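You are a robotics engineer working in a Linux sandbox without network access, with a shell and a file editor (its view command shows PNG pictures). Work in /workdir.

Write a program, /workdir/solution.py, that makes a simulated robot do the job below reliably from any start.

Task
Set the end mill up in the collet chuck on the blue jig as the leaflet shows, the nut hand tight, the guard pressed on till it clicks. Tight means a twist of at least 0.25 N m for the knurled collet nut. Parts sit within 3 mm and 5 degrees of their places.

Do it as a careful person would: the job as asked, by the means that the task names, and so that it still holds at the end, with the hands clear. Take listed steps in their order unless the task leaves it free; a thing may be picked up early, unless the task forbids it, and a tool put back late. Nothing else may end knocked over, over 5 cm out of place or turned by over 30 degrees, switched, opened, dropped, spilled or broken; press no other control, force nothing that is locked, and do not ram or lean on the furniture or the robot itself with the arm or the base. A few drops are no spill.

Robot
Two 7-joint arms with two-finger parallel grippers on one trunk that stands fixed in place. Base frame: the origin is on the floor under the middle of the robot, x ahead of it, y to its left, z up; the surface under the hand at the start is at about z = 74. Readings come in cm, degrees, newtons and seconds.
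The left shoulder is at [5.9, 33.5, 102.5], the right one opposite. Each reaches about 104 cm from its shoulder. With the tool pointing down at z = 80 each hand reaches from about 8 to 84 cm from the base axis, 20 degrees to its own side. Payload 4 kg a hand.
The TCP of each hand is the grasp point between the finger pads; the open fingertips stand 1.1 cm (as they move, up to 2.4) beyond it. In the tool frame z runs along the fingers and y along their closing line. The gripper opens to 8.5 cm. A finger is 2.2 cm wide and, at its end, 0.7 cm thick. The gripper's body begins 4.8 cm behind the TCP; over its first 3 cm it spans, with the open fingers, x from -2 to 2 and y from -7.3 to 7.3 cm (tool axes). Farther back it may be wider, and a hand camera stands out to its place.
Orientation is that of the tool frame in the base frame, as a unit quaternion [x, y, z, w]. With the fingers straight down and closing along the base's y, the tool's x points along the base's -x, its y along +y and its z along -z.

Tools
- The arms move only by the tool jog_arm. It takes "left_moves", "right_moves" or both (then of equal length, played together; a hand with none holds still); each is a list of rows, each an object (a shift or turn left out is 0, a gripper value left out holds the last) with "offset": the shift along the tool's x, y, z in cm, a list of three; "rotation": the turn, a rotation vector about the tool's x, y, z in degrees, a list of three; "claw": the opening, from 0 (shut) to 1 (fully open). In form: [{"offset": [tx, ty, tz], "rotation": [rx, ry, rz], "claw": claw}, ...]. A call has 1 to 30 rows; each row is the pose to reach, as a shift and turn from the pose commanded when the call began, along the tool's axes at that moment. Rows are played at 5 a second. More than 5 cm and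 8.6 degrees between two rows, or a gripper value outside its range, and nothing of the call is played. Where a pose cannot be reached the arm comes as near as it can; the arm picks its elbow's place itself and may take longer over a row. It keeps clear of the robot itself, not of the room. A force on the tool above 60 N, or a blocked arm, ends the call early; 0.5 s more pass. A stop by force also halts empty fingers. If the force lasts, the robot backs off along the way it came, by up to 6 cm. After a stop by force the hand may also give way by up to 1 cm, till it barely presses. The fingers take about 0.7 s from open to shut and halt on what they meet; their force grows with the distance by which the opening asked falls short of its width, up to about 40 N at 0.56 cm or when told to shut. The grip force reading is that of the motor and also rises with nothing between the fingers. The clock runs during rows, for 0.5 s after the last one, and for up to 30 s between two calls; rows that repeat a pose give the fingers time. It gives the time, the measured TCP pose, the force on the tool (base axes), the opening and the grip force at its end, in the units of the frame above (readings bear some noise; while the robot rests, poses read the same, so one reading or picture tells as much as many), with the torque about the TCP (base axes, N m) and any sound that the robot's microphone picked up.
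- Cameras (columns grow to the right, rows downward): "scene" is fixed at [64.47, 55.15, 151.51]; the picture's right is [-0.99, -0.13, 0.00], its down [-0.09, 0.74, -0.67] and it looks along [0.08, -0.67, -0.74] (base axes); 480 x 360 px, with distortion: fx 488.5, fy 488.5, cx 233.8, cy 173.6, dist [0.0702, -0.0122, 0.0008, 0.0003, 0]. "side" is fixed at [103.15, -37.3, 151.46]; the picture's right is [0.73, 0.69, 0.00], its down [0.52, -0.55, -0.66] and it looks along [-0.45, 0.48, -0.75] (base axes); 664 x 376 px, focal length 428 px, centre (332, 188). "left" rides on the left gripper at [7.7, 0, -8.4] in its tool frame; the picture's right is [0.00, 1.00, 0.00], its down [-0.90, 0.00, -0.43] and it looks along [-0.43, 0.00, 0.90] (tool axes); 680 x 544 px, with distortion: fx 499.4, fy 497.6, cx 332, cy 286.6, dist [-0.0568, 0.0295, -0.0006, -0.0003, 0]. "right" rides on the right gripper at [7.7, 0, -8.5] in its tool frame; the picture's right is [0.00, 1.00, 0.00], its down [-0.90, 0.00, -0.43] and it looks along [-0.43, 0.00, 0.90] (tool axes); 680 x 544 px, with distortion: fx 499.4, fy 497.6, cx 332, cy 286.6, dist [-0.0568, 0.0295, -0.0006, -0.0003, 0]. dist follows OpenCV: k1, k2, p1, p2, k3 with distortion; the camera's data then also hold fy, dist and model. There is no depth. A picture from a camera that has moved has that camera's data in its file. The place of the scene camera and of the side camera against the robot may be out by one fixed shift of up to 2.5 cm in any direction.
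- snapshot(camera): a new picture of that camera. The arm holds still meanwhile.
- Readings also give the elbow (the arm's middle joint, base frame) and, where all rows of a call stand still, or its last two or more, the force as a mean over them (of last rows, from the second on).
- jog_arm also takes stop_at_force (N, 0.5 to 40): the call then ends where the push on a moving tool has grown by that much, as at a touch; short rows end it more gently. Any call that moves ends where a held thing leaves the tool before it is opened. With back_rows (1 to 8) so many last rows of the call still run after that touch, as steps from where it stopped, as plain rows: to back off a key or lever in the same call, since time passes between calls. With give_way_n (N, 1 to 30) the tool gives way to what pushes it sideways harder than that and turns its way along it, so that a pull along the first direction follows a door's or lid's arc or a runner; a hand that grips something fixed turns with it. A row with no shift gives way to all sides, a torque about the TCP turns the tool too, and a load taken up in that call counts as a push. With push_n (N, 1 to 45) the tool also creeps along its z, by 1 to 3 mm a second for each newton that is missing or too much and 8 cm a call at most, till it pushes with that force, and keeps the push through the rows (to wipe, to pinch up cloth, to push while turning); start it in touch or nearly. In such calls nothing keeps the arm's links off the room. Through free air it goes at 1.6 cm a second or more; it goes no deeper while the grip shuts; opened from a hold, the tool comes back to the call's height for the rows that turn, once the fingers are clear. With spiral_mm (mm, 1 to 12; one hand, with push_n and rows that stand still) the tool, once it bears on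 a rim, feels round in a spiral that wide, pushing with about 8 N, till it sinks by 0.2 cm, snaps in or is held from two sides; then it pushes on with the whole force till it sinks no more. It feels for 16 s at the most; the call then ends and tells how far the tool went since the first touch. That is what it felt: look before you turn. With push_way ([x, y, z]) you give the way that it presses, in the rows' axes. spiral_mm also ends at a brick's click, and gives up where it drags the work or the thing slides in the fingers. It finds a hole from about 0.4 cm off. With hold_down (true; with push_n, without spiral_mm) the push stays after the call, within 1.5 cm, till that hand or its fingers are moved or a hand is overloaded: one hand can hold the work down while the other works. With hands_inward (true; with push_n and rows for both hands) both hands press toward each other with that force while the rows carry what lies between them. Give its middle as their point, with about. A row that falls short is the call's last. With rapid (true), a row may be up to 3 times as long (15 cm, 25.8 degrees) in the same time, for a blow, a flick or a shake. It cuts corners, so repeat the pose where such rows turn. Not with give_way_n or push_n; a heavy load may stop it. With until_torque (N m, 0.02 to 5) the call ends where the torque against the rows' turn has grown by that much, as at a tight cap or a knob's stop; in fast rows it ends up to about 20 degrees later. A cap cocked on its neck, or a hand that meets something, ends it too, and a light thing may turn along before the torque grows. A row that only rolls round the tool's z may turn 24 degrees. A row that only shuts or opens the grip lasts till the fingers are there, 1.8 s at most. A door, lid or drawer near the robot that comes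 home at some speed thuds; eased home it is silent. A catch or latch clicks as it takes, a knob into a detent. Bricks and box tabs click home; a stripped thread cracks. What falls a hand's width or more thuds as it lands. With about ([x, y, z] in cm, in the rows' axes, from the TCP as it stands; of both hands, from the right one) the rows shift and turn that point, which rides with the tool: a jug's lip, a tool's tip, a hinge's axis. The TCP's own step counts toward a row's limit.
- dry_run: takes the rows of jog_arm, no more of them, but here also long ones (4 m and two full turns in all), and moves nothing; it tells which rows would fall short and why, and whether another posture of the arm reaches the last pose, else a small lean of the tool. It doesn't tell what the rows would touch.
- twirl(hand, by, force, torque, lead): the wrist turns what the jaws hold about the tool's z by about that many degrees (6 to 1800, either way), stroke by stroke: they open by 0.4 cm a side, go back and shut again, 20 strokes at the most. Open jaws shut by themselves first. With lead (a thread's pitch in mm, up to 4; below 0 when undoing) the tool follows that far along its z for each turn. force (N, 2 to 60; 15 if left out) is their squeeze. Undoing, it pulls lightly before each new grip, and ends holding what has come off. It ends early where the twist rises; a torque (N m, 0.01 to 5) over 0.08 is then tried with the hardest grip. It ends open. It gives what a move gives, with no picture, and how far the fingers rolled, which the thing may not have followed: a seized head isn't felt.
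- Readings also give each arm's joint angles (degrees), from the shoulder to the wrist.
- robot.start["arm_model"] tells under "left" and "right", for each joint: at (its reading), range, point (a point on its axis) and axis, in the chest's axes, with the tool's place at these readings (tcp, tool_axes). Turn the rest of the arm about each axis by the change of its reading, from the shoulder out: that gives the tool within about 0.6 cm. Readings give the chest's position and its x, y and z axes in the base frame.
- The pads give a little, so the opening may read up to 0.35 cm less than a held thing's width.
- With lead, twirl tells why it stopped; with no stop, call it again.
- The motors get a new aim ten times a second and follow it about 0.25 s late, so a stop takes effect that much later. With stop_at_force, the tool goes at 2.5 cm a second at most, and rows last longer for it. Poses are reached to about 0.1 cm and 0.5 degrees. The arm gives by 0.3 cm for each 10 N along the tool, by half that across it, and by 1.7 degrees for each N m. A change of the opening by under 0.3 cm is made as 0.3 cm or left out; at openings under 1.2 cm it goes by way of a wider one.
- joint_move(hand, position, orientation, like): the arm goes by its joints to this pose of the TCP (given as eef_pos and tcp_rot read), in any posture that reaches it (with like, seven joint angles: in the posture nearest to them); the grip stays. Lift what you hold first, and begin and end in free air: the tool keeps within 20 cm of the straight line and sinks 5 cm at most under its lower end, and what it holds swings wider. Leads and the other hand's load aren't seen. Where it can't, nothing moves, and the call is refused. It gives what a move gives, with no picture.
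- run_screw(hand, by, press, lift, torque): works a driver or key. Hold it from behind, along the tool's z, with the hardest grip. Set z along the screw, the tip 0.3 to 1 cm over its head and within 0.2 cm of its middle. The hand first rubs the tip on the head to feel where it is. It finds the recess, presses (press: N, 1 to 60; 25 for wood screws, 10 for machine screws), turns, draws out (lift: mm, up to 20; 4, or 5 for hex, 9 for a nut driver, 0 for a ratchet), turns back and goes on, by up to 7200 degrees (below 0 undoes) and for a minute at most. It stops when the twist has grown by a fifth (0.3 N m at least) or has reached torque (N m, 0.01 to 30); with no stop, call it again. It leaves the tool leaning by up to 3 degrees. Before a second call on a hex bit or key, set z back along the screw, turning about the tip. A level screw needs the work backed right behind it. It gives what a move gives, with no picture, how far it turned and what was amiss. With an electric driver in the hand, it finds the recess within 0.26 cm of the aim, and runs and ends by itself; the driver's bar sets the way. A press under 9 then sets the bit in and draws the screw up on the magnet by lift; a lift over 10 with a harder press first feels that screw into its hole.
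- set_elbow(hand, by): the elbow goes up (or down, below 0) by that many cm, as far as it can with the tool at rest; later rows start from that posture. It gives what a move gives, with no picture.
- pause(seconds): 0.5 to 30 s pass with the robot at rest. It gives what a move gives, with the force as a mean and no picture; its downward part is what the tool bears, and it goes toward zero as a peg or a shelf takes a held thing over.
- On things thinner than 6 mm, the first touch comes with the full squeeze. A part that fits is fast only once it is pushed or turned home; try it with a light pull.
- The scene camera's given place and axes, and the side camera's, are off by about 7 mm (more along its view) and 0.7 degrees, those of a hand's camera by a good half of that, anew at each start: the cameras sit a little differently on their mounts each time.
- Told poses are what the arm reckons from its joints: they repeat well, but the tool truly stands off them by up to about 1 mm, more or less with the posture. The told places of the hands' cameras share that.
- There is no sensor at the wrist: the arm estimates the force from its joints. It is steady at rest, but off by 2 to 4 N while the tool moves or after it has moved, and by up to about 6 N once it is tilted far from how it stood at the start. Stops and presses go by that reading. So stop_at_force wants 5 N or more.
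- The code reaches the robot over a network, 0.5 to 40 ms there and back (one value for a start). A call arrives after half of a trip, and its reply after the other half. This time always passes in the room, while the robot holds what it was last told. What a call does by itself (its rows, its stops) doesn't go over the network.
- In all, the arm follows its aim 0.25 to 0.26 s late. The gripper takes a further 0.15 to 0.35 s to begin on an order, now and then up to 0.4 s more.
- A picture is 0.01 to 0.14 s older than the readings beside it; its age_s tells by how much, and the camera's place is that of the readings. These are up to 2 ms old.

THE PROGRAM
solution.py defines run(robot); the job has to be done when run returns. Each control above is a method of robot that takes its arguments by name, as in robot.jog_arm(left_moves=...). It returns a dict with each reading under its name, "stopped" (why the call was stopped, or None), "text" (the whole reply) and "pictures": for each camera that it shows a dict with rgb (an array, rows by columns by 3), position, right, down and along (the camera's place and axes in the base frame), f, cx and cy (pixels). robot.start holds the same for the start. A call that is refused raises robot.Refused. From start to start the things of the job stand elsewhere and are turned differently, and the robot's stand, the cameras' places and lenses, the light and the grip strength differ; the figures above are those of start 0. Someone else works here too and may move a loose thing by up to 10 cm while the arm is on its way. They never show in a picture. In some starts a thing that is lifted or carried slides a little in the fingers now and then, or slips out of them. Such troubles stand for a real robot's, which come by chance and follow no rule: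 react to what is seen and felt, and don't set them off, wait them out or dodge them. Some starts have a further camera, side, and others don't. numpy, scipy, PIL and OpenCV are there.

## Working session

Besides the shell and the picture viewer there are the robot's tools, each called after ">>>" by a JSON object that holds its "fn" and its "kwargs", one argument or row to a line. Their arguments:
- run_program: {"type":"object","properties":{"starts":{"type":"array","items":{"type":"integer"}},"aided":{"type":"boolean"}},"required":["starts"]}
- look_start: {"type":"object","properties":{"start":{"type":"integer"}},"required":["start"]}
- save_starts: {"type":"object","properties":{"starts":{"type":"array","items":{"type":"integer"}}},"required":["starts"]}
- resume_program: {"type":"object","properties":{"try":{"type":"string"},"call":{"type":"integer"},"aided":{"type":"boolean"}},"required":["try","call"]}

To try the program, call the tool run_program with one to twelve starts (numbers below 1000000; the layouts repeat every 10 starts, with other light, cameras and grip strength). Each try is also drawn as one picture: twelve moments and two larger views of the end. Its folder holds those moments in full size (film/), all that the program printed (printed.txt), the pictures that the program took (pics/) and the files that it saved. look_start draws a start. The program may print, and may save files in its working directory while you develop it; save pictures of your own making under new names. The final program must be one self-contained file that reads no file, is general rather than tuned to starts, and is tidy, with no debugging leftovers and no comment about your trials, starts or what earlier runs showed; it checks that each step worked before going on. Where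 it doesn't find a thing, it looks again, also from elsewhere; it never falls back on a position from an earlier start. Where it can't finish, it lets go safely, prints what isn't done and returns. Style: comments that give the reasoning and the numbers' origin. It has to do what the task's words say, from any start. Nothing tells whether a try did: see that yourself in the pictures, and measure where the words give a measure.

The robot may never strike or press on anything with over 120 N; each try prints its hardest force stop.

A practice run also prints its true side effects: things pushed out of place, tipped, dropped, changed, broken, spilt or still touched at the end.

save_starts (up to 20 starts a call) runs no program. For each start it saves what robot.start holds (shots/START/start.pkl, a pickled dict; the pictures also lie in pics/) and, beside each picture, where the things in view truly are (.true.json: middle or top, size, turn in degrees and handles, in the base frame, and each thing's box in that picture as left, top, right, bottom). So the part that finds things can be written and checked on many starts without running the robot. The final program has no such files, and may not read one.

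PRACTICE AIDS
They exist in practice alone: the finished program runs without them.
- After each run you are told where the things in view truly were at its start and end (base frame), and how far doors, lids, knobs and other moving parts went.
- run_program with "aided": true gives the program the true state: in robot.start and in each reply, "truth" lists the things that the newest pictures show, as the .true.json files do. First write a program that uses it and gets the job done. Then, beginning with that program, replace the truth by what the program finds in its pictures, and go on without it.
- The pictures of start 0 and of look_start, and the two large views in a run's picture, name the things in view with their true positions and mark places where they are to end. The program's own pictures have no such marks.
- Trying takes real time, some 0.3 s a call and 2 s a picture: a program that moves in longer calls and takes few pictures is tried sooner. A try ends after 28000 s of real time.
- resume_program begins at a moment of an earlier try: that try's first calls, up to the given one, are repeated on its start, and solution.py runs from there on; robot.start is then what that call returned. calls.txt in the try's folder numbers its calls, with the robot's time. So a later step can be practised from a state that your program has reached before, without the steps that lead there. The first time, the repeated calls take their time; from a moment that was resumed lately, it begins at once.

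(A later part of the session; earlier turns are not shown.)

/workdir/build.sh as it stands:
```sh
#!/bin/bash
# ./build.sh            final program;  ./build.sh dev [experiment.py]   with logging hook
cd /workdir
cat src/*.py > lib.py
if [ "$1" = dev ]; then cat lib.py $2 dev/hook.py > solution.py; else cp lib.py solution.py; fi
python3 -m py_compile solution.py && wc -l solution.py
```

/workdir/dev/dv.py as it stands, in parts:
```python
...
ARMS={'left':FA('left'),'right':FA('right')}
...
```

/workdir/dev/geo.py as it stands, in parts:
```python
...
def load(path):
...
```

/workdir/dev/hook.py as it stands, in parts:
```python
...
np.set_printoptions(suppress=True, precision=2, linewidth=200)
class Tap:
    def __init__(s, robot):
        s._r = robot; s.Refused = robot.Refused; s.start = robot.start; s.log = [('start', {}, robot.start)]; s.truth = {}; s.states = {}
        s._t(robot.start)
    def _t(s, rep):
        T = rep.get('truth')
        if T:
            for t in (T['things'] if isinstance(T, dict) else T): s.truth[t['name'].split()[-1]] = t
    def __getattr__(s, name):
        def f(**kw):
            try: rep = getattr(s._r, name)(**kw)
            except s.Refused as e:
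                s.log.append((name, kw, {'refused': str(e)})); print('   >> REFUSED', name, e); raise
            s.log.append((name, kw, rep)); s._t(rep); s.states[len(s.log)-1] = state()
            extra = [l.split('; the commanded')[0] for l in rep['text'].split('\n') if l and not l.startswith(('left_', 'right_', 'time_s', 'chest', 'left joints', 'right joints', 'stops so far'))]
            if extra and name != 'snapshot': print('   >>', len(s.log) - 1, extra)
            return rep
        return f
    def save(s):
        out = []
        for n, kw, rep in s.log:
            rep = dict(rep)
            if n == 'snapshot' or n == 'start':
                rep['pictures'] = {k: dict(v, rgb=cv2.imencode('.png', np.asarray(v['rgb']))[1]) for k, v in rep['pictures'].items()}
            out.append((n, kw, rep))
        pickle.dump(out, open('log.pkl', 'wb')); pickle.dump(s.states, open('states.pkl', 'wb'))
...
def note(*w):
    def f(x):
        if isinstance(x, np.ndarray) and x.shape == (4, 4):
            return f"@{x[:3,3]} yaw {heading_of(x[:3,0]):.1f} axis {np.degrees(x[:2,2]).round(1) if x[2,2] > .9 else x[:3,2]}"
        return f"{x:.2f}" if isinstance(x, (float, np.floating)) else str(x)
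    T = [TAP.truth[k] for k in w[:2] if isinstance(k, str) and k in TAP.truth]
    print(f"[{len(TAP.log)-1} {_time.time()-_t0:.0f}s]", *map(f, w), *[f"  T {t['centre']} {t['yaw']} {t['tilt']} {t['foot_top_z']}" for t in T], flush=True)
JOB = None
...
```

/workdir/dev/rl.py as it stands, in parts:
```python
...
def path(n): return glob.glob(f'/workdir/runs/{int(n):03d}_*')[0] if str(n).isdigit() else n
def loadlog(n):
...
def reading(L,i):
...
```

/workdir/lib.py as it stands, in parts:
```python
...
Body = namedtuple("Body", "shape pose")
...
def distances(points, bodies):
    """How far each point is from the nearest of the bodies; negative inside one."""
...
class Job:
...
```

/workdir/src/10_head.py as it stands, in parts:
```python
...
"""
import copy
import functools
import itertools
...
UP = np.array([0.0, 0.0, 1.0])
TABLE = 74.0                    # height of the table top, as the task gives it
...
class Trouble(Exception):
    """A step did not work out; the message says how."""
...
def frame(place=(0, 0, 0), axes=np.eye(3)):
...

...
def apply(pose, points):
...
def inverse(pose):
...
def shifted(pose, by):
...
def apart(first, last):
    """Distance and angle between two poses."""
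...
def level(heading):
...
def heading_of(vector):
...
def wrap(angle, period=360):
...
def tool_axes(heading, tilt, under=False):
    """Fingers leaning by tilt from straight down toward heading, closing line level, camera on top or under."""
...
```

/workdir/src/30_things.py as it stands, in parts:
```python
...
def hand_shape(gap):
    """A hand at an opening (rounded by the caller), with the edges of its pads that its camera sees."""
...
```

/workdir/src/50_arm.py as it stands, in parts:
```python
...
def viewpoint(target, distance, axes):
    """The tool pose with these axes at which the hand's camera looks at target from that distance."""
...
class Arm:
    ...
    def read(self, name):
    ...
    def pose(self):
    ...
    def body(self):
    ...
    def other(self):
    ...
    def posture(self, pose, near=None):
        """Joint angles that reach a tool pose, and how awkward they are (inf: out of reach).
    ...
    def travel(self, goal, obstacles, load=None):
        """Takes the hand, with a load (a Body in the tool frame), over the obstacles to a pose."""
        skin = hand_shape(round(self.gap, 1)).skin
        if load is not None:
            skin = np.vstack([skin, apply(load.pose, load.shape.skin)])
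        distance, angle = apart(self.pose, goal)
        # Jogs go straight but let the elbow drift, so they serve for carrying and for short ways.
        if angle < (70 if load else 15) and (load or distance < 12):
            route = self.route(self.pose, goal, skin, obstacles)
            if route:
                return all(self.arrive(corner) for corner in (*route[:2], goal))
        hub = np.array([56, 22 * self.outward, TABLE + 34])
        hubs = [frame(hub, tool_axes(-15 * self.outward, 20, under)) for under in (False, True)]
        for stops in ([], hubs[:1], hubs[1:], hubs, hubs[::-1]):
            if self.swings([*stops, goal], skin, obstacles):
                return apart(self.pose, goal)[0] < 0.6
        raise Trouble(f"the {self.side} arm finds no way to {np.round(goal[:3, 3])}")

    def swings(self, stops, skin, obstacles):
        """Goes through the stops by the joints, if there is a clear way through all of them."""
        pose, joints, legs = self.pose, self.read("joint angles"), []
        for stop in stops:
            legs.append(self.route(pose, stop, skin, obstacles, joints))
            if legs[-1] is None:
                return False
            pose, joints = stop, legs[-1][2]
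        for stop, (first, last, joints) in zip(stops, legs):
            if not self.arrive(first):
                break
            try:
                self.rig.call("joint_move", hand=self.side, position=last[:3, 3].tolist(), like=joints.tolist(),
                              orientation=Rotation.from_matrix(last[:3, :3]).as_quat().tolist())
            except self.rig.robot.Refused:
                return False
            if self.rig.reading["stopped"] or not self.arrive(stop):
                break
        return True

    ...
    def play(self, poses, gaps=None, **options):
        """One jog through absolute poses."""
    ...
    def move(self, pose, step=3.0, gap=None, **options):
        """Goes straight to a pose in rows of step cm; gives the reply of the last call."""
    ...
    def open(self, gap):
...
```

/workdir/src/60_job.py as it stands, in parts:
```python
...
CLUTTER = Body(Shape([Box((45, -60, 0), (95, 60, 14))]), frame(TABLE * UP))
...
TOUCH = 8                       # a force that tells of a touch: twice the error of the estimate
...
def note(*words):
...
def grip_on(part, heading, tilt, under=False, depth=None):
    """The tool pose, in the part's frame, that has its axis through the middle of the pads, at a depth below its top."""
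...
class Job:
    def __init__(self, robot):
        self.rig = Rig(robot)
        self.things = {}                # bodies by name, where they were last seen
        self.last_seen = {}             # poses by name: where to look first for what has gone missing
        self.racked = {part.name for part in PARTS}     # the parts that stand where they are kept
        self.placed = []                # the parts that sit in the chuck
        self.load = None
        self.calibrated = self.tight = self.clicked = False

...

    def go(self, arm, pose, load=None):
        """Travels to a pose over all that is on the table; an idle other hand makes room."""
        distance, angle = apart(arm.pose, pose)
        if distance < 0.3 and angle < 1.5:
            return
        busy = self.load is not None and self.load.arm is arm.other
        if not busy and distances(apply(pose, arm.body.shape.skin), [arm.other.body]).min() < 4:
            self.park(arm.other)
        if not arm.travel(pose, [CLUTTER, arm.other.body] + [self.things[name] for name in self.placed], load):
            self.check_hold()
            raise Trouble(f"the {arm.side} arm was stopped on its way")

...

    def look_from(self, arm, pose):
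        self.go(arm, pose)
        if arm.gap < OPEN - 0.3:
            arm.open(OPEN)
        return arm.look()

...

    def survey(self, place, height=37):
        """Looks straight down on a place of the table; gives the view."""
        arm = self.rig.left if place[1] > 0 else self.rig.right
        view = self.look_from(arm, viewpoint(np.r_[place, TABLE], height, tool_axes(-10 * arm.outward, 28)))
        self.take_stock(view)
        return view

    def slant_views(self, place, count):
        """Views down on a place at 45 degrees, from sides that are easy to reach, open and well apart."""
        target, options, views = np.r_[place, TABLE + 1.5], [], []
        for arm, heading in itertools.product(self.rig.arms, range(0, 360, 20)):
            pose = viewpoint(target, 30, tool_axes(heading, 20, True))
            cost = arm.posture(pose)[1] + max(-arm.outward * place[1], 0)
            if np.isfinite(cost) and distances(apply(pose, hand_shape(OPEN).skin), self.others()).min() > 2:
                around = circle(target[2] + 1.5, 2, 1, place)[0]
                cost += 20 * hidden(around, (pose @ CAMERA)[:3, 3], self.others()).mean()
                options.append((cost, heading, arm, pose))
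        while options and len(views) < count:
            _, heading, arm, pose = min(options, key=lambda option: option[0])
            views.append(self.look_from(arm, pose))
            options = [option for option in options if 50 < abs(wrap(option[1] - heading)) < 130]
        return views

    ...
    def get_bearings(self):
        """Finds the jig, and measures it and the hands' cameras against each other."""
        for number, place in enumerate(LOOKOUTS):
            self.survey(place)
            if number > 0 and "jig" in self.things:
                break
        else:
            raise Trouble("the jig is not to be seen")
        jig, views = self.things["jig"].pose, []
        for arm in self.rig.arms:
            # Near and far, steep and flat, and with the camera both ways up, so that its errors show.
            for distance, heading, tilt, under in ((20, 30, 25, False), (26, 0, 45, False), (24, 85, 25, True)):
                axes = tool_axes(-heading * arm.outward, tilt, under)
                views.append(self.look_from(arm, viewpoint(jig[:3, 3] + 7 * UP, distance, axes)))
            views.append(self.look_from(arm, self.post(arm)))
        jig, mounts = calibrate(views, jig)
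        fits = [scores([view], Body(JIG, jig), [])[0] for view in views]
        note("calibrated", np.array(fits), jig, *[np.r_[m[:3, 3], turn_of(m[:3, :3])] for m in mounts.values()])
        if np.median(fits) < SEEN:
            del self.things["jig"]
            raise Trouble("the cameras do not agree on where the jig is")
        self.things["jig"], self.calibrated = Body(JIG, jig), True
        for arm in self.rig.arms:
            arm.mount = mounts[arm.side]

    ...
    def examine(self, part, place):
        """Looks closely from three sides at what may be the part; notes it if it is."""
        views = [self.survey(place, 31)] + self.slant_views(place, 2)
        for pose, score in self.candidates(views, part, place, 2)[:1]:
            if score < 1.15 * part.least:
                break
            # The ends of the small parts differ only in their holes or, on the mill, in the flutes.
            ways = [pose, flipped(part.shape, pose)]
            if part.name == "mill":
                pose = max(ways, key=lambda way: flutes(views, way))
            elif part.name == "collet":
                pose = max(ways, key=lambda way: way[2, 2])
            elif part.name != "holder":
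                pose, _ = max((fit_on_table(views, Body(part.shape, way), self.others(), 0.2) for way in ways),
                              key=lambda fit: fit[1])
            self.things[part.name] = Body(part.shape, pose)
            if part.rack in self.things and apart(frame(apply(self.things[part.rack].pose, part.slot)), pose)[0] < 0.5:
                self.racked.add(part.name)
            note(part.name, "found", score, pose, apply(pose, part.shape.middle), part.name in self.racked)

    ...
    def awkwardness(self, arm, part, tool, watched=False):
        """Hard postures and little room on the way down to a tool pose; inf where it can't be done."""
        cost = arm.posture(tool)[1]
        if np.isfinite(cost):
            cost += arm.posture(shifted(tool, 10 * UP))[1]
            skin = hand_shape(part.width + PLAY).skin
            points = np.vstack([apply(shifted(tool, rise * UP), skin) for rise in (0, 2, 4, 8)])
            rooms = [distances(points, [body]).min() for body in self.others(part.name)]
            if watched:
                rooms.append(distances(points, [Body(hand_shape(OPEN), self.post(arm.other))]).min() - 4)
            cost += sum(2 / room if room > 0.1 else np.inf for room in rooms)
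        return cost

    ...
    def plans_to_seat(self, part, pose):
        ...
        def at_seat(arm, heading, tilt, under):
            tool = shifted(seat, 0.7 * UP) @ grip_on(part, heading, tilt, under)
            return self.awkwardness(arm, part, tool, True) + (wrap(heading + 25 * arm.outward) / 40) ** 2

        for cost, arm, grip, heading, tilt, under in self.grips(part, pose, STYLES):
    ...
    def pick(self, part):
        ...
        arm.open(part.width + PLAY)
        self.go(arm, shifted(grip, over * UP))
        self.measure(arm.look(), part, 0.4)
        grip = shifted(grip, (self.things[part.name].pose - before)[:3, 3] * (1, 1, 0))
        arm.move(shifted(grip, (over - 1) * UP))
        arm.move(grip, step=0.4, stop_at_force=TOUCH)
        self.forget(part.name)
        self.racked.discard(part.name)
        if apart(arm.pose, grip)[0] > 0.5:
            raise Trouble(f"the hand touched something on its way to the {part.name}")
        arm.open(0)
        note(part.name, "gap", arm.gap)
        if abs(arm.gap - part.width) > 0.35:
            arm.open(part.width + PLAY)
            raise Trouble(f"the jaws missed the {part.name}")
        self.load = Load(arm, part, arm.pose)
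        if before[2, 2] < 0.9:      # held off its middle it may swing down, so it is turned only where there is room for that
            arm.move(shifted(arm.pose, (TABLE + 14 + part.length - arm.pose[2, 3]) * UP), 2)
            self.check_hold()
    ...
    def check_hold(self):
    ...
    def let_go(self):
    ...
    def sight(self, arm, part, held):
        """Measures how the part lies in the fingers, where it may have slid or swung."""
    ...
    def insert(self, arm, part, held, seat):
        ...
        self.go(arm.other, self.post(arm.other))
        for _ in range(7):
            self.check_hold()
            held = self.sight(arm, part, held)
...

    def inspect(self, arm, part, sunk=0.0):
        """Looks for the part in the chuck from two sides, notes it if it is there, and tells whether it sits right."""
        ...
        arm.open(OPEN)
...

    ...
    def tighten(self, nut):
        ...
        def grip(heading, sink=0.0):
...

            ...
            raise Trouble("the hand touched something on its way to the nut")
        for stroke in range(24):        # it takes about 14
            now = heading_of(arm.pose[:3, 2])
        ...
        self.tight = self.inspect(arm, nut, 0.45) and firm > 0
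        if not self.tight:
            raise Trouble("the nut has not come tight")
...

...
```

>>> {"fn": "run_program", "kwargs": {
  "starts": [10,0],
  "aided": true
}}

```text
start 10: the program ran to its end; ended at 858 s after 320 calls; force stops 0; side effects: none; picture: runs/022_start10/film.png
truly, at the start (base frame, cm): taper holder middle [74.9, 21.2, 81.8], turned -26.0 degrees; collet middle [68.7, -11.5, 77.3], turned -83.0 degrees; long end mill middle [69.5, -17.4, 78.8], turned -83.0 degrees; knurled collet nut middle [59.6, -6.4, 75.3], turned -118.0 degrees; tip guard middle [70.2, -23.4, 77.2], turned -83.0 degrees; collet block middle [69.5, -17.4, 75.3], turned -83.0 degrees
truly, at the end (base frame, cm): taper holder middle [75.0, 21.3, 81.8], turned -42.0 degrees; collet middle [68.7, -11.5, 77.3], turned -83.0 degrees; long end mill middle [69.5, -17.4, 78.8], turned -83.0 degrees; knurled collet nut middle [59.6, -6.4, 75.3], turned -118.0 degrees; tip guard middle [70.2, -23.4, 77.2], turned -83.0 degrees; collet block middle [69.5, -17.4, 75.3], turned -83.0 degrees; holder stand middle [75.0, 21.2, 78.4], turned -61.0 degrees
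.42 -0.91]
[285 825s] stand surveyed 0.88 @[75.12 21.3  73.99] yaw 29.5 axis [-0.  0.]   T [75.2, 21.3, 78.4] -60.0 0 [74.0, 82.8]
[285 825s] block surveyed 0.31 @[90.82 16.51 74.  ] yaw 78.6 axis [ 0. -0.]   T [69.5, -17.4, 75.3] -83.0 0 [74.0, 76.6]
[285 826s] nut surveyed 0.17 @[95.91 20.12 76.6 ] yaw 5.6 axis [-0.  0.]   T [59.6, -6.4, 75.3] -118.0 0 [74.0, 76.6]
[285 826s] stand measured 0.88 @[75.12 21.3  73.99] yaw 29.5 axis [-0.  0.]   T [75.2, 21.3, 78.4] -60.0 0 [74.0, 82.8]
[285 826s] holder measured 0.67 @[74.88 21.31 88.03] yaw -38.6 axis [ 0.3 -0.3]   T [75.1, 21.3, 82.3] -38.0 3 [76.0, 88.6]
[285 828s] plan 13.16 left -28.27 @[74.37 21.59 88.04] yaw -28.7 axis [ 0.37 -0.2  -0.91] then @[72.92  2.47 87.94] yaw -80.1 axis [ 0.07 -0.42 -0.91]
[288 833s] stand measured 0.86 @[75.12 21.31 73.99] yaw 29.5 axis [-0.  0.]   T [75.2, 21.3, 78.4] -60.0 0 [74.0, 82.8]
[288 834s] holder measured 0.50 @[74.96 21.3  88.  ] yaw -40.0 axis [ 0.9 -0.7]   T [75.1, 21.3, 82.3] -38.0 3 [76.0, 88.6]
[291 841s] holder gap 2.93   T [75.0, 21.2, 82.3] -40.0 2 [76.1, 88.5]
To put the holder in place: the left arm finds no way to [73.  2. 98.].
[301 884s] stand surveyed 0.88 @[74.96 21.2  73.99] yaw 28.9 axis [0. 0.]   T [75.0, 21.2, 78.4] -61.0 0 [74.0, 82.8]
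[301 884s] block surveyed 0.36 @[88.95  8.69 74.  ] yaw 78.6 axis [ 0. -0.]   T [69.5, -17.4, 75.3] -83.0 0 [74.0, 76.6]
[304 907s] holder candidate 0.79 [74.97 21.25 81.88] [-0. -0.  1.]   T [75.0, 21.3, 81.8] -42.0 0 [75.7, 88.0]
[304 907s] holder candidate 0.46 [75.   21.24 81.  ] [ 0. -0.  1.]   T [75.0, 21.3, 81.8] -42.0 0 [75.7, 88.0]
[304 907s] holder candidate 0.11 [71.67  9.47 80.23] [ 0.  0. -1.]   T [75.0, 21.3, 81.8] -42.0 0 [75.7, 88.0]
[308 929s] stand surveyed 0.89 @[74.97 21.23 73.99] yaw 28.9 axis [-0.  0.]   T [75.0, 21.2, 78.4] -61.0 0 [74.0, 82.8]
[308 930s] block surveyed 0.36 @[68.75  6.54 74.  ] yaw 179.8 axis [-0. -0.]   T [69.5, -17.4, 75.3] -83.0 0 [74.0, 76.6]
[317 962s] holder candidate 0.74 [74.99 21.25 81.9 ] [-0. -0.  1.]   T [75.0, 21.3, 81.8] -42.0 0 [75.7, 88.0]
[317 962s] holder candidate 0.33 [75.   21.29 80.99] [ 0. -0.  1.]   T [75.0, 21.3, 81.8] -42.0 0 [75.7, 88.0]
[317 962s] holder found 0.74 @[74.99 21.24 88.05] yaw -42.7 axis [-0.  -0.1] [74.99 21.25 81.9 ] True   T [75.0, 21.3, 81.8] -42.0 0 [75.7, 88.0]
Not done: put the holder in place, put the collet in place, put the mill in place, put the nut in place, tighten the nut, put the guard in place, press the guard on.

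start 0: the program ran to its end; ended at 805 s after 350 calls; force stops 0; side effects: none; picture: runs/022_start0/film.png
truly, at the start (base frame, cm): taper holder middle [74.9, 21.2, 81.8], turned -26.0 degrees; collet middle [68.7, -11.5, 77.3], turned -83.0 degrees; long end mill middle [69.5, -17.4, 78.8], turned -83.0 degrees; knurled collet nut middle [59.6, -6.4, 75.3], turned -118.0 degrees; tip guard middle [70.2, -23.4, 77.2], turned -83.0 degrees; collet block middle [69.5, -17.4, 75.3], turned -83.0 degrees; holder stand middle [74.9, 21.2, 78.4], turned -61.0 degrees
truly, at the end (base frame, cm): taper holder middle [73.0, 2.0, 81.8], turned -88.0 degrees; collet middle [73.0, 2.1, 87.1], turned 1.0 degrees; long end mill middle [73.0, 2.1, 89.6], turned -131.0 degrees; knurled collet nut middle [73.0, 2.0, 88.1], turned 129.0 degrees; tip guard middle [73.0, 2.1, 92.7], turned -158.0 degrees; collet block middle [69.3, -17.5, 75.3], turned -83.0 degrees; holder stand middle [74.8, 21.2, 78.4], turned -61.0 degrees
ked']
[291 763s] stroke 18 True 49.95 0.01 4.06 [2.  0.7 0.9]
   >> 293 ['stopped in row 15 (right hand): the torque grew by the amount asked']
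[294 782s] stroke 19 True -13.87 0.00 4.13 [ 1.4 -1.   2.1]
   >> 296 ['stopped in row 2 (right hand): the torque grew by the amount asked']
[297 793s] stroke 20 True 73.81 0.24 4.19 [1.4 0.3 0.6]
   >> 299 ['stopped in row 6 (right hand): the torque grew by the amount asked']
[300 803s] stroke 21 True 48.61 0.07 4.13 [2.2 0.5 0.5]
   >> 302 ['stopped in row 3 (right hand): the torque grew by the amount asked']
[303 812s] stroke 22 True 70.33 0.41 4.19 [1.9 0.8 0.6]
[310 828s] nut inspected 0.76 @[72.98  1.95 89.36] yaw -0.1 axis [-0.4 -0.4] [-0.   -0.03  0.06]   T [73.0, 2.0, 88.1] 129.0 0 [86.8, 89.4]
[310 830s] plan 8.21 right 100.00 @[ 70.24 -24.07  79.7 ] yaw 100.0 axis [-0.07  0.42 -0.91] then @[72.56  1.64 95.28] yaw 39.9 axis [ 0.32  0.27 -0.91]
[314 846s] block surveyed 0.94 @[ 69.3  -17.46  73.93] yaw 97.4 axis [ 0. -0.]   T [69.4, -17.5, 75.3] -83.0 0 [74.0, 76.6]
[314 846s] block measured 0.94 @[ 69.29 -17.46  73.92] yaw -82.6 axis [ 0. -0.]   T [69.4, -17.5, 75.3] -83.0 0 [74.0, 76.6]
[314 846s] guard measured 0.77 @[ 70.08 -23.47  78.92] yaw 0.0 axis [0. 0.]   T [70.1, -23.4, 77.2] -83.0 0 [75.4, 79.0]
[314 848s] plan 8.21 right 100.00 @[ 70.19 -24.07  79.76] yaw 100.0 axis [-0.07  0.42 -0.91] then @[72.56  1.64 95.28] yaw 39.9 axis [ 0.32  0.27 -0.91]
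[318 854s] block measured 0.95 @[ 69.3  -17.55  73.89] yaw -82.6 axis [-0. -0.]   T [69.4, -17.5, 75.3] -83.0 0 [74.0, 76.6]
[318 854s] guard measured 0.80 @[ 70.09 -23.55  78.88] yaw 0.0 axis [-0. -0.]   T [70.1, -23.4, 77.2] -83.0 0 [75.4, 79.0]
[321 859s] guard gap 1.79   T [70.1, -23.4, 77.2] -83.0 0 [75.4, 79.0]
[325 871s] guard held 0.74 @[73.04  1.98 99.75] yaw -59.8 axis [-0.8 -0.9] [73.1   2.04 96.15] expected [73.12  2.04 95.99]   T [73.0, 2.2, 97.9] -158.0 0 [96.1, 99.7]
[328 885s] guard lowered @[73.04  2.   94.54] yaw -60.1 axis [-0. -0.] to go [ 0.02 -0.03  0.19] [-0.7  1.4  5.2]   T [73.0, 2.1, 92.8] -158.0 1 [91.0, 94.6]
[335 902s] guard inspected 0.79 @[73.05  2.   94.63] yaw -0.1 axis [ 0.4 -0.3] [ 0.03 -0.03  0.18]   T [73.0, 2.1, 92.8] -158.0 0 [91.0, 94.6]
   >> 341 ['heard: snap']
[341 921s] guard pressed [ 0.09  0.06 -0.15] [-1.9 -1.5 17.4]   T [73.1, 2.1, 92.7] -158.0 1 [90.9, 94.5]
[348 941s] guard inspected 0.73 @[72.94  2.02 94.51] yaw -0.1 axis [-2.  -1.6] [-0.08 -0.01  0.06]   T [73.0, 2.1, 92.7] -158.0 0 [90.9, 94.5]
Done.
```

```bash
cd /workdir && cat > dev/pp.sh <<'E'
#!/bin/bash
# compact view of a run's printout
grep -v -E "surveyed|stopped in row . \(right hand\): the torque|stopped in row .. \(right hand\): the torque" runs/$1*/printed.txt | cut -c1-${2:-200}
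E
chmod +x dev/pp.sh; dev/pp.sh 022_start10 | head -22; echo; dev/pp.sh 022_start0 170| grep -v -E "measured" | head -70
```

```text
[36 56s] calibrated [0.8  0.78 0.84 0.8  0.85 0.82 0.84 0.85] @[73.02  1.91 73.92] yaw 179.9 axis [ 0. -0.] [ 0.14 -0.07  0.48 -0.36 -0.27 -0.03] [-0.29  0.07 -0.42  0.73 -0.1  -0.37]
[36 57s] plan 13.45 left 10.00 @[74.49 21.02 88.14] yaw 10.0 axis [ 0.42  0.07 -0.91] then @[72.92  2.47 87.94] yaw -80.1 axis [ 0.07 -0.42 -0.91]
[39 64s] stand measured 0.86 @[74.88 21.19 73.96] yaw 29.1 axis [-0. -0.]   T [74.9, 21.2, 78.4] -61.0 0 [74.0, 82.8]
[39 64s] holder measured 0.75 @[74.85 21.17 87.98] yaw -25.6 axis [-0.2 -0.2]   T [74.9, 21.2, 81.8] -26.0 0 [75.7, 88.0]
[39 66s] plan 13.27 left -15.11 @[74.3  21.32 87.99] yaw -15.7 axis [ 0.41 -0.11 -0.91] then @[72.92  2.47 87.94] yaw -80.1 axis [ 0.07 -0.42 -0.91]
[43 71s] stand measured 0.87 @[74.86 21.15 73.98] yaw 29.1 axis [-0. -0.]   T [74.9, 21.2, 78.4] -61.0 0 [74.0, 82.8]
[43 71s] holder measured 0.80 @[74.84 21.14 88.02] yaw -25.2 axis [-0.2 -0.1]   T [74.9, 21.2, 81.8] -26.0 0 [75.7, 88.0]
[46 75s] holder gap 2.95   T [74.9, 21.2, 81.8] -26.0 0 [75.7, 88.0]
To put the holder in place: the left arm finds no way to [73.  2. 98.].
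[59 116s] holder candidate 0.77 [74.89 21.1  81.84] [ 0. -0.  1.]   T [74.9, 21.1, 81.8] -29.0 0 [75.7, 88.0]
[59 116s] holder candidate 0.45 [74.91 21.08 80.95] [ 0. -0.  1.]   T [74.9, 21.1, 81.8] -29.0 0 [75.7, 88.0]
[59 116s] holder candidate 0.09 [70.66  9.28 80.22] [ 0. -0. -1.]   T [74.9, 21.1, 81.8] -29.0 0 [75.7, 88.0]
[72 139s] holder candidate 0.76 [74.91 21.07 81.9 ] [-0. -0.  1.]   T [74.9, 21.1, 81.8] -29.0 0 [75.7, 88.0]
[72 139s] holder candidate 0.33 [74.89 21.08 80.99] [ 0. -0.  1.]   T [74.9, 21.1, 81.8] -29.0 0 [75.7, 88.0]
[72 139s] holder found 0.76 @[74.91 21.06 88.05] yaw -29.0 axis [-0.  -0.1] [74.91 21.07 81.9 ] True   T [74.9, 21.1, 81.8] -29.0 0 [75.7, 88.0]
[72 140s] plan 13.24 left -18.72 @[74.37 21.24 88.06] yaw -19.1 axis [ 0.4  -0.14 -0.91] then @[72.92  2.47 87.94] yaw -80.1 axis [ 0.07 -0.42 -0.91]
[75 147s] stand measured 0.86 @[74.89 21.13 73.98] yaw 29.0 axis [-0. -0.]   T [74.9, 21.2, 78.4] -61.0 0 [74.0, 82.8]
[75 147s] holder measured 0.85 @[74.89 21.1  87.97] yaw -28.5 axis [-0.3  0. ]   T [74.9, 21.1, 81.8] -29.0 0 [75.7, 88.0]
[75 149s] plan 13.25 left -18.34 @[74.34 21.28 87.98] yaw -18.5 axis [ 0.4  -0.13 -0.9 ] then @[72.92  2.47 87.94] yaw -80.1 axis [ 0.07 -0.42 -0.91]
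[78 152s] stand measured 0.87 @[74.89 21.17 73.99] yaw 29.1 axis [-0. -0.]   T [74.9, 21.2, 78.4] -61.0 0 [74.0, 82.8]
[78 153s] holder measured 0.80 @[74.87 21.13 88.02] yaw -28.7 axis [-0.2 -0.1]   T [74.9, 21.1, 81.8] -29.0 0 [75.7, 88.0]
[81 156s] holder gap 2.93   T [75.0, 21.1, 81.8] -29.0 0 [75.7, 88.0]

[38 58s] calibrated [0.87 0.84 0.88 0.86 0.81 0.79 0.85 0.83] @[73.02  1.97 73.9 ] yaw -0.1 axis [ 0. -0.] [ 0.62  0.15 -0.26  0.46 -0.07  0.41] [-0.03  0.09  0.58  0.36 
[38 60s] plan 4.49 left 40.00 @[74.4  21.42 87.94] yaw 40.0 axis [ 0.32  0.27 -0.91] then @[72.65  2.4  87.91] yaw -50.1 axis [ 0.27 -0.32 -0.91]
[41 69s] plan 4.48 left 15.22 @[74.36 21.06 87.98] yaw 14.3 axis [ 0.41  0.11 -0.9 ] then @[72.65  2.4  87.91] yaw -50.1 axis [ 0.27 -0.32 -0.91]
[48 78s] holder gap 2.94   T [74.9, 21.2, 81.8] -26.0 0 [75.7, 88.0]
[53 87s] holder held 0.68 @[73.03  2.1  98.15] yaw -90.4 axis [-1.   0.6] [73.24  1.98 85.85] expected [73.04  2.06 85.78]   T [73.1, 2.0, 92.0] -92.0 1 [85.8, 98.1]
   >> 56 ['stopped in row 7 (left hand): the force on the tool changed by as much as was asked']
[56 95s] holder lowered @[73.03  1.9  88.54] yaw -89.8 axis [0.  0.1] to go [ 0.   -0.06  0.74] [ 0.4 -0.7 -3.6]   T [73.0, 1.9, 82.3] -92.0 1 [76.1, 88.5]
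[63 105s] holder inspected 0.67 @[72.98  1.98 88.02] yaw -89.9 axis [-0.5 -0. ] [-0.04  0.01  0.12]   T [73.0, 2.0, 81.8] -90.0 0 [75.7, 88.0]
[63 108s] plan 9.86 right -30.00 @[ 68.03 -11.11  80.55] yaw -30.0 axis [ 0.37 -0.21 -0.91] then @[72.59  1.52 90.08] yaw 49.9 axis [ 0.27  0.32 -0.91]
[70 122s] plan 9.86 right -30.01 @[ 68.14 -11.24  80.23] yaw -30.0 axis [ 0.37 -0.21 -0.91] then @[72.59  1.52 90.08] yaw 49.9 axis [ 0.27  0.32 -0.91]
[77 128s] collet gap 1.95   T [68.7, -11.6, 77.3] -83.0 0 [75.4, 79.2]
[82 137s] collet held 0.67 @[73.05  1.95 93.8 ] yaw 80.2 axis [-0.3 -0.9] [73.07  2.01 90.  ] expected [73.02  1.94 89.95]   T [73.0, 2.1, 91.9] -3.0 0 [90.0, 93.8]
[84 141s] collet lowered @[73.04  1.9  89.64] yaw 79.7 axis [0.2 0.1] to go [ 0.07 -0.07  0.04] [ 1.  -0.2  1.2]   T [73.0, 2.1, 87.8] -3.0 1 [85.8, 89.7]
[91 150s] collet inspected 0.71 @[72.94  1.94 88.97] yaw -0.1 axis [ 1.  -0.2] [-0.04 -0.03  0.07]   T [73.0, 2.0, 87.1] 1.0 0 [85.2, 89.0]
[91 151s] plan 5.36 right 100.00 @[ 69.45 -18.11  82.16] yaw 100.0 axis [-0.07  0.42 -0.91] then @[72.54  1.48 93.  ] yaw 49.9 axis [ 0.27  0.32 -0.91]
[94 163s] plan 5.36 right 100.02 @[ 69.47 -18.12  82.2 ] yaw 100.0 axis [-0.07  0.42 -0.91] then @[72.54  1.48 93.  ] yaw 49.9 axis [ 0.27  0.32 -0.91]
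[101 172s] mill gap 0.99   T [69.4, -17.5, 78.9] -83.0 0 [74.4, 83.3]
[105 179s] mill held 0.55 @[ 72.9    1.97 100.18] yaw -49.2 axis [-0.5 -1.1] [72.97  2.14 91.29] expected [72.85  1.95 91.04]   T [72.9, 2.1, 95.7] -132.0 0 [91.2, 100.1]
   >> 107 ['stopped in row 8 (right hand): the force on the tool changed by as much as was asked']
[107 182s] mill lowered @[72.95  1.85 98.  ] yaw -50.3 axis [-0.   0.1] to go [ 0.01 -0.09  4.1 ] [0.9 0.  0.2]   T [72.9, 1.9, 93.4] -133.0 2 [89.0, 97.9]
[110 185s] mill held 0.54 @[72.93  1.99 99.82] yaw -50.3 axis [0.5 1. ] [72.85  1.83 90.92] expected [72.92  1.89 90.98]   T [72.8, 2.0, 95.3] -133.0 2 [90.9, 99.8]
[113 192s] mill lowered @[72.93  1.94 94.14] yaw -50.4 axis [-0.6 -0.1] to go [-0.   -0.01  0.23] [-0.1 -0.3  6.5]   T [72.9, 2.1, 89.7] -134.0 1 [85.2, 94.1]
[120 204s] mill inspected 0.43 @[73.02  2.03 94.03] yaw -0.1 axis [-0.3  0.2] [0.08 0.09 0.03]   T [73.0, 2.1, 89.6] -134.0 0 [85.2, 94.1]
[120 207s] plan 8.13 right -30.01 @[59.09 -6.18 76.94] yaw -30.0 axis [ 0.37 -0.21 -0.91] then @[72.65  1.59 90.03] yaw 49.9 axis [ 0.27  0.32 -0.91]
[123 216s] plan 8.13 right 131.21 @[59.91 -6.86 77.01] yaw 131.2 axis [-0.28  0.32 -0.91] then @[72.65  1.59 90.03] yaw 49.9 axis [ 0.27  0.32 -0.91]
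[131 232s] nut gap 4.13   T [59.6, -6.5, 75.3] -118.0 0 [74.0, 76.6]
[136 246s] nut held 0.80 @[73.03  2.   98.54] yaw -69.7 axis [0.4 0.8] [73.02  1.96 95.94] expected [73.05  2.02 96.05]   T [73.0, 2.2, 97.2] 161.0 0 [95.9, 98.5]
[139 256s] nut lowered @[73.03  1.81 89.94] yaw -69.8 axis [-0.4 -0.1] to go [ 0.05 -0.16  0.29] [ 1.7 -1.5  3.7]   T [73.0, 2.0, 88.5] 160.0 0 [87.2, 89.8]
[146 268s] nut inspected 0.75 @[72.92  1.93 89.82] yaw -0.1 axis [-0.4 -0.6] [-0.05 -0.04  0.06]   T [73.0, 2.0, 88.5] 160.0 0 [87.2, 89.8]
[154 289s] stroke 0 False -15.06 0.11 4.16 [1.2 0.5 0.9]
[157 302s] stroke 1 False -15.53 0.01 4.16 [1.1 0.8 0.5]
[160 318s] stroke 2 False -14.74 0.15 4.19 [ 0.9  0.3 -0.3]
[163 335s] stroke 3 False -15.78 -0.16 4.16 [3.9 1.3 1.2]
[166 350s] stroke 4 False -15.49 0.10 4.16 [ 0.8  0.9 -0.1]
[169 361s] stroke 5 False -14.62 0.06 4.16 [1.9 0.7 0.8]
[172 374s] stroke 6 False -15.35 -0.07 4.16 [1.8 0.1 0.8]
[175 388s] stroke 7 False -15.41 0.00 4.16 [ 1.1 -0.3  0.9]
[178 402s] stroke 8 False -14.58 -0.26 4.16 [ 0.2 -0.8  1.1]
[181 415s] stroke 9 False -15.38 -0.17 4.16 [1.7 0.3 0.8]
[184 430s] stroke 10 False -15.00 -0.13 4.16 [1.7 0.  1.1]
[187 447s] stroke 11 False -14.88 0.07 4.16 [1.5 0.4 0.1]
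[190 458s] stroke 12 True 26.83 0.12 4.06 [1.9 0.7 1.4]
[193 466s] stroke 13 True 52.52 -0.04 4.13 [ 1.8 -0.6 -0.8]
[196 472s] stroke 14 True 50.28 0.18 4.16 [ 1.5 -0.5  1. ]
[199 478s] stroke 15 True 51.83 0.07 4.13 [1.7 0.7 0.1]
[202 486s] stroke 16 True 54.26 0.21 4.06 [ 2.  -0.8  1.7]
[205 494s] stroke 17 True 51.54 -0.16 4.13 [1.  0.4 2.1]
[208 503s] stroke 18 True 51.72 -0.11 4.13 [ 1.  -1.1  0.5]
[211 511s] stroke 19 True 51.39 0.02 4.13 [2.  1.5 1. ]
[214 518s] stroke 20 True 70.54 0.22 4.19 [ 2.4 -0.8  1.3]
[217 526s] stroke 21 True 51.54 -0.05 4.06 [ 1.4 -0.6  1.4]
[220 535s] stroke 22 True 50.99 0.16 4.13 [0.  1.8 0.9]
[223 543s] stroke 23 True 52.63 0.01 4.06 [1.3 0.7 1.3]
[229 552s] nut inspected 0.76 @[72.95  1.94 89.35] yaw -0.1 axis [-0.6 -0.5] [-0.03 -0.03  0.05]   T [73.0, 2.0, 88.1] 129.0 0 [86.8, 89.4]
To tighten the nut: the nut has not come tight.
[237 567s] stroke 0 True 70.68 0.33 4.19 [1.3 0.5 1.8]
[240 578s] stroke 1 True 52.07 0.09 4.06 [1.1 1.9 1. ]
[243 589s] stroke 2 True 47.63 0.15 4.16 [1.4 0.5 0.7]
[246 600s] stroke 3 True 50.18 -0.05 4.13 [0.  1.8 1.1]
[249 609s] stroke 4 True 69.90 0.15 4.19 [ 0.3 -0.1  0.6]
[252 620s] stroke 5 True 50.52 -0.03 4.13 [ 1.2 -0.4  0.7]
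[255 631s] stroke 6 True 50.14 0.12 4.13 [1.4 0.7 0.2]
[258 642s] stroke 7 True 49.27 0.01 4.13 [-0.1  1.5  1.5]
[261 654s] stroke 8 True 51.34 -0.17 4.06 [ 1.5 -0.3  1. ]
[264 668s] stroke 9 True 50.10 0.06 4.06 [ 0.8 -0.2  0.5]
[267 682s] stroke 10 True 50.47 0.00 4.06 [1.6 1.  1.4]
[270 693s] stroke 11 True 48.99 0.10 4.13 [1.9 0.5 0.7]
[273 705s] stroke 12 True 49.67 0.01 4.06 [0.4 0.3 1.8]
[276 716s] stroke 13 True 46.27 0.18 4.16 [1.4 1.1 1.4]
[279 725s] stroke 14 True 64.82 0.02 4.19 [ 1.4 -0.7  0.4]
```

```bash
cd /workdir && cat >> dev/dv.py <<'E'
class FakeRobot:
    class Refused(Exception): pass
    def __init__(s,start): s.start=start
def jobat(n,i,L=None):
    """the Job as it stood at call i of a logged run"""
    L=L or loadlog(n); job=Job(FakeRobot(L[0][2])); job.rig.reading=reading(L,i)
    d,things,mounts=pickle.load(open(path(n)+'/states.pkl','rb'))[i]
    job.__dict__.update(d); job.things={k:Body(getattr(lib,k.upper()),p) for k,p in things.items()}
    for a,m in zip(job.rig.arms,mounts): a.mount=m; ARMS[a.side].mount=m
    return L,job
E
cat > /tmp/r1.py <<'E'
from dv import *
L,job=jobat('runs/022_start10',46); arm=job.rig.left
print(arm.pose[:3,3],arm.read('joint angles'),arm.other.pose[:3,3],heading_of(arm.other.pose[:3,2]))
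for h in (-80,-70,-60,-50):
  for z in (88,98,100,102,105):
    T=frame((72.92,2.47,z),tool_axes(h,25)); print(h,z,np.round(arm.posture(T)[1],1),distances(apply(T,hand_shape(3.).skin),[arm.other.body]).min().round(1),end=' | ')
  print()
E
./py /tmp/r1.py
```

```text
[74.31 21.33 87.96] [-10.4  50.3 -36.9  76.2  41.1  39.7 -21. ] [ 70.78 -10.6   97.59] 80.39321434170245
-80 88 0.0 7.4 | -80 98 0.0 8.9 | -80 100 0.3 9.5 | -80 102 1.1 9.8 | -80 105 inf 11.0 | 
-70 88 0.0 7.3 | -70 98 0.0 8.9 | -70 100 0.0 9.5 | -70 102 0.0 9.8 | -70 105 0.4 10.9 | 
-60 88 0.0 7.1 | -60 98 0.0 8.3 | -60 100 0.0 9.2 | -60 102 0.0 9.7 | -60 105 0.0 10.5 | 
-50 88 0.0 7.1 | -50 98 0.0 7.7 | -50 100 0.0 8.9 | -50 102 0.0 9.7 | -50 105 0.0 9.5 | 
```

```bash
cd /workdir && python3 - <<'E'
p='src/50_arm.py'; s=open(p).read()
s=s.replace('''        """Takes the hand, with a load (a Body in the tool frame), over the obstacles to a pose."""''','''        """Takes the hand, with a load (a Body in the tool frame), over the obstacles to a pose; tells whether it got there."""''')
s=s.replace('''        raise Trouble(f"the {self.side} arm finds no way to {np.round(goal[:3, 3])}")
''','''        return False
''')
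open(p,'w').write(s)
p='src/60_job.py'; s=open(p).read()
a=s.index("    def go(self, arm, pose, load=None):"); b=s.index("    def look_from(")
s=s[:a]+'''    def go(self, arm, pose, load=None, make_room=True):
        """Travels to a pose over all that is on the table; an idle other hand makes room."""
        def travel():
            return arm.travel(pose, [CLUTTER, arm.other.body] + [self.things[name] for name in self.placed], load)

        distance, angle = apart(arm.pose, pose)
        if distance < 0.3 and angle < 1.5:
            return
        taken = distances(apply(pose, arm.body.shape.skin), [arm.other.body]).min() < 4
        if not taken and travel():
            return
        self.check_hold()
        if make_room and not (self.load and self.load.arm is arm.other):
            self.park(arm.other)
            if travel():
                return
            self.check_hold()
        self.shunned.append(pose)
        raise Trouble(f"the {arm.side} arm does not get to {np.round(pose[:3, 3])}")

    def park(self, arm):
        self.go(arm, frame((58, 27 * arm.outward, TABLE + 28), tool_axes(-10 * arm.outward, 25)), make_room=False)

'''+s[b:]
s=s.replace('''        self.load = None
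        self.calibrated''','''        self.shunned = []               # tool poses that have not worked out
        self.load = None
        self.calibrated''')
s=s.replace('''            _, heading, arm, pose = min(options, key=lambda option: option[0])
            views.append(self.look_from(arm, pose))
            options = [option for option in options if 50 < abs(wrap(option[1] - heading)) < 130]
''','''            _, heading, arm, pose = options.pop(0)
            with contextlib.suppress(Trouble):      # then it is the next best side
                views.append(self.look_from(arm, pose))
                options = [option for option in options if 50 < abs(wrap(option[1] - heading)) < 130]
''').replace('''        while options and len(views) < count:
''','''        options.sort(key=lambda option: option[0])
        while options and len(views) < count:
''')
s=s.replace('''            cost += arm.posture(shifted(tool, 10 * UP))[1]
''','''            carrying = max(10, TABLE + 20 + part.length - tool[2, 3])
            cost += arm.posture(shifted(tool, carrying * UP))[1] + (wrap(heading_of(tool[:3, 2]) + 25 * arm.outward) / 70) ** 2
            cost += sum(6 for pose in self.shunned if apart(pose, tool)[1] < 25 and np.linalg.norm((pose - tool)[:2, 3]) < 3)
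''')
s=s.replace('''            tool = shifted(seat, 0.7 * UP) @ grip_on(part, heading, tilt, under)
            return self.awkwardness(arm, part, tool, True) + (wrap(heading + 25 * arm.outward) / 40) ** 2
''','''            return self.awkwardness(arm, part, shifted(seat, 0.7 * UP) @ grip_on(part, heading, tilt, under), True)
''')
s=s.replace('''        if apart(arm.pose, grip)[0] > 0.5:
            raise''','''        if apart(arm.pose, grip)[0] > 0.5:
            self.shunned.append(grip)
            raise''')
a=s.index("        for _ in range(7):\n            self.check_hold()"); b=s.index("    def inspect(")
s=s[:a]+'''        misses = 0
        for _ in range(9):
            self.check_hold()
            held = self.sight(arm, part, held)
            if not np.isfinite(self.awkwardness(arm, part, shifted(seat, 0.7 * UP) @ inverse(held))):
                raise Trouble(f"the {part.name} hangs askew in the fingers")
            distance, angle = apart(arm.pose @ held, hover)
            if distance < 0.4 and angle < 2:
                # The narrowest mouth, the collet's, catches the mill from 0.13 cm off. If the part
                # lands on the rim twice, the next tries go round the aim by about that much.
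                aside = 0.15 * level(137 * misses) * (misses > 1)
                for pose in way + [end]:
                    if (arm.pose @ held - pose)[2, 3] > 0.2 and arm.move(
                            shifted(pose, aside) @ inverse(held), 0.25, stop_at_force=TOUCH)["stopped"]:
                        break
                self.check_hold()
                note(part.name, "lowered", arm.pose @ held, "to go", (arm.pose @ held - end)[:3, 3], arm.read("ft_force"))
                if (arm.pose @ held)[2, 3] < end[2, 3] + (1.1 if part.name == "holder" else 0.45):
                    return self.let_go()
                misses += 1
            arm.move(hover @ inverse(held), 1.5)
        self.shunned.append(arm.pose)
        raise Trouble(f"the {part.name} does not go in")

'''+s[b:]
a=s.index("        for stroke in range(24):"); b=s.index("        if not self.tight:")
s=s[:a]+'''        for stroke in range(28):        # it takes about 13
            now = heading_of(arm.pose[:3, 2])
            back = [grip(heading) for heading in np.linspace(now, first, int(abs(first - now) / 8) + 2)]
            arm.play(back[1:] + [back[-1]] * 4, [wide] * (len(back) - 1) + [0] * 4)
            # The estimate of the torque is off by up to 0.25 N m, so twice the twist needed is asked
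            # for, and less only of a grip too weak for that. The pads slip before the thread suffers.
            reply = arm.play([grip(first - 6 * row, 0.002 * row) for row in range(1, 16)],
                             until_torque=0.5 if stroke < 20 else 0.38)
            note("stroke", stroke, bool(reply["stopped"]), heading_of(arm.pose[:3, 2]), arm.read("moment")[2], arm.gap, arm.read("ft_force"))
            firm = firm + 1 if "torque" in (reply["stopped"] or "") else 0
            arm.open(wide)
            if firm == 3:
                break
        # Its thread has drawn it down by 0.45 cm, or it has only jammed on top.
        self.tight = self.inspect(arm, nut, 0.45) and firm == 3
'''+s[b:]
open(p,'w').write(s)
p='src/10_head.py'; s=open(p).read()
s=s.replace("import copy\n","import contextlib\nimport copy\n")
open(p,'w').write(s)
E
./build.sh dev; cat > /tmp/r2.py <<'E'
from dv import *
L,job=jobat('runs/022_start0',190); print([r['stopped'] for n,k,r in L[185:195] if r.get('stopped')])
for h in (37,31):
  for y in (-40,-30,-14,-0.1,0.1,14,30,40):
    arm=job.rig.left if y>0 else job.rig.right
    print(h,y,[round(arm.posture(viewpoint(np.r_[x,y,TABLE],h,tool_axes(-10*arm.outward,28)))[1],1) for x in (50,56,62,70,78,84,90)])
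E
./py /tmp/r2.py
```

```text
1510 solution.py
['stopped in row 10 (right hand): the torque grew by the amount asked; the commanded pose is now the measured one', 'stopped in row 6 (right hand): the torque grew by the amount asked; the commanded pose is now the measured one']
37 -40 [np.float64(0.7), np.float64(0.3), np.float64(0.3), np.float64(0.3), np.float64(0.3), np.float64(0.1), np.float64(0.0)]
37 -30 [np.float64(0.8), np.float64(0.2), np.float64(0.2), np.float64(0.2), np.float64(0.1), np.float64(0.1), np.float64(0.1)]
37 -14 [np.float64(0.3), np.float64(0.2), np.float64(0.2), np.float64(0.2), np.float64(0.1), np.float64(0.1), np.float64(0.5)]
37 -0.1 [np.float64(0.2), np.float64(0.2), np.float64(0.2), np.float64(0.2), np.float64(0.1), np.float64(0.2), inf]
37 0.1 [np.float64(0.2), np.float64(0.2), np.float64(0.2), np.float64(0.2), np.float64(0.1), np.float64(0.1), inf]
37 14 [np.float64(0.3), np.float64(0.2), np.float64(0.2), np.float64(0.2), np.float64(0.1), np.float64(0.1), np.float64(0.4)]
37 30 [np.float64(1.1), np.float64(0.2), np.float64(0.2), np.float64(0.2), np.float64(0.1), np.float64(0.1), np.float64(0.1)]
37 40 [np.float64(0.7), np.float64(0.3), np.float64(0.3), np.float64(0.3), np.float64(0.3), np.float64(0.3), np.float64(0.0)]
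31 -40 [np.float64(3.3), np.float64(2.1), np.float64(1.4), np.float64(0.7), np.float64(0.3), np.float64(0.3), np.float64(0.1)]
31 -30 [np.float64(4.1), np.float64(1.6), np.float64(0.8), np.float64(0.3), np.float64(0.1), np.float64(0.1), np.float64(0.1)]
31 -14 [np.float64(0.9), np.float64(0.3), np.float64(0.3), np.float64(0.2), np.float64(0.1), np.float64(0.1), np.float64(0.1)]
31 -0.1 [np.float64(0.3), np.float64(0.3), np.float64(0.2), np.float64(0.2), np.float64(0.2), np.float64(0.1), inf]
31 0.1 [np.float64(0.3), np.float64(0.3), np.float64(0.3), np.float64(0.2), np.float64(0.2), np.float64(0.1), inf]
31 14 [np.float64(0.9), np.float64(0.3), np.float64(0.3), np.float64(0.2), np.float64(0.1), np.float64(0.1), np.float64(0.1)]
31 30 [np.float64(4.2), np.float64(1.6), np.float64(0.8), np.float64(0.3), np.float64(0.1), np.float64(0.1), np.float64(0.1)]
31 40 [np.float64(3.3), np.float64(2.1), np.float64(1.4), np.float64(0.7), np.float64(0.3), np.float64(0.3), np.float64(0.1)]
```

```bash
cd /workdir && python3 - <<'E'
p='src/60_job.py'; s=open(p).read()
s=s.replace("def survey(self, place, height=37):","def survey(self, place):").replace("viewpoint(np.r_[place, TABLE], height, tool_axes","viewpoint(np.r_[place, TABLE], 37, tool_axes").replace("self.survey(place, 31)","self.survey(place)")
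s=s.replace("for rise in (0, 2, 4, 8)]","for rise in (0, 2, 5, 9, 14, 19)]")
open(p,'w').write(s)
p='dev/hook.py'; s=open(p).read()
s=s.replace("class Tap:","""import builtins
_NOTES = open('notes.txt', 'w')
def jot(*a, **k): builtins.print(*a, file=_NOTES, flush=True)
def print(*a, **k): jot('**', *a); builtins.print(f'[{len(TAP.log)-1}]', *a)
class Tap:""")
s=s.replace("print('   >> REFUSED'","jot('   >> REFUSED'").replace("print('   >>', len","jot('   >>', len").replace('''    print(f"[{len(TAP.log)-1} {_time''','''    jot(f"[{len(TAP.log)-1} {_time''')
open(p,'w').write(s)
E
sed -i 's#printed.txt#notes.txt#' dev/pp.sh; ./build.sh dev
```

```text
1514 solution.py
```

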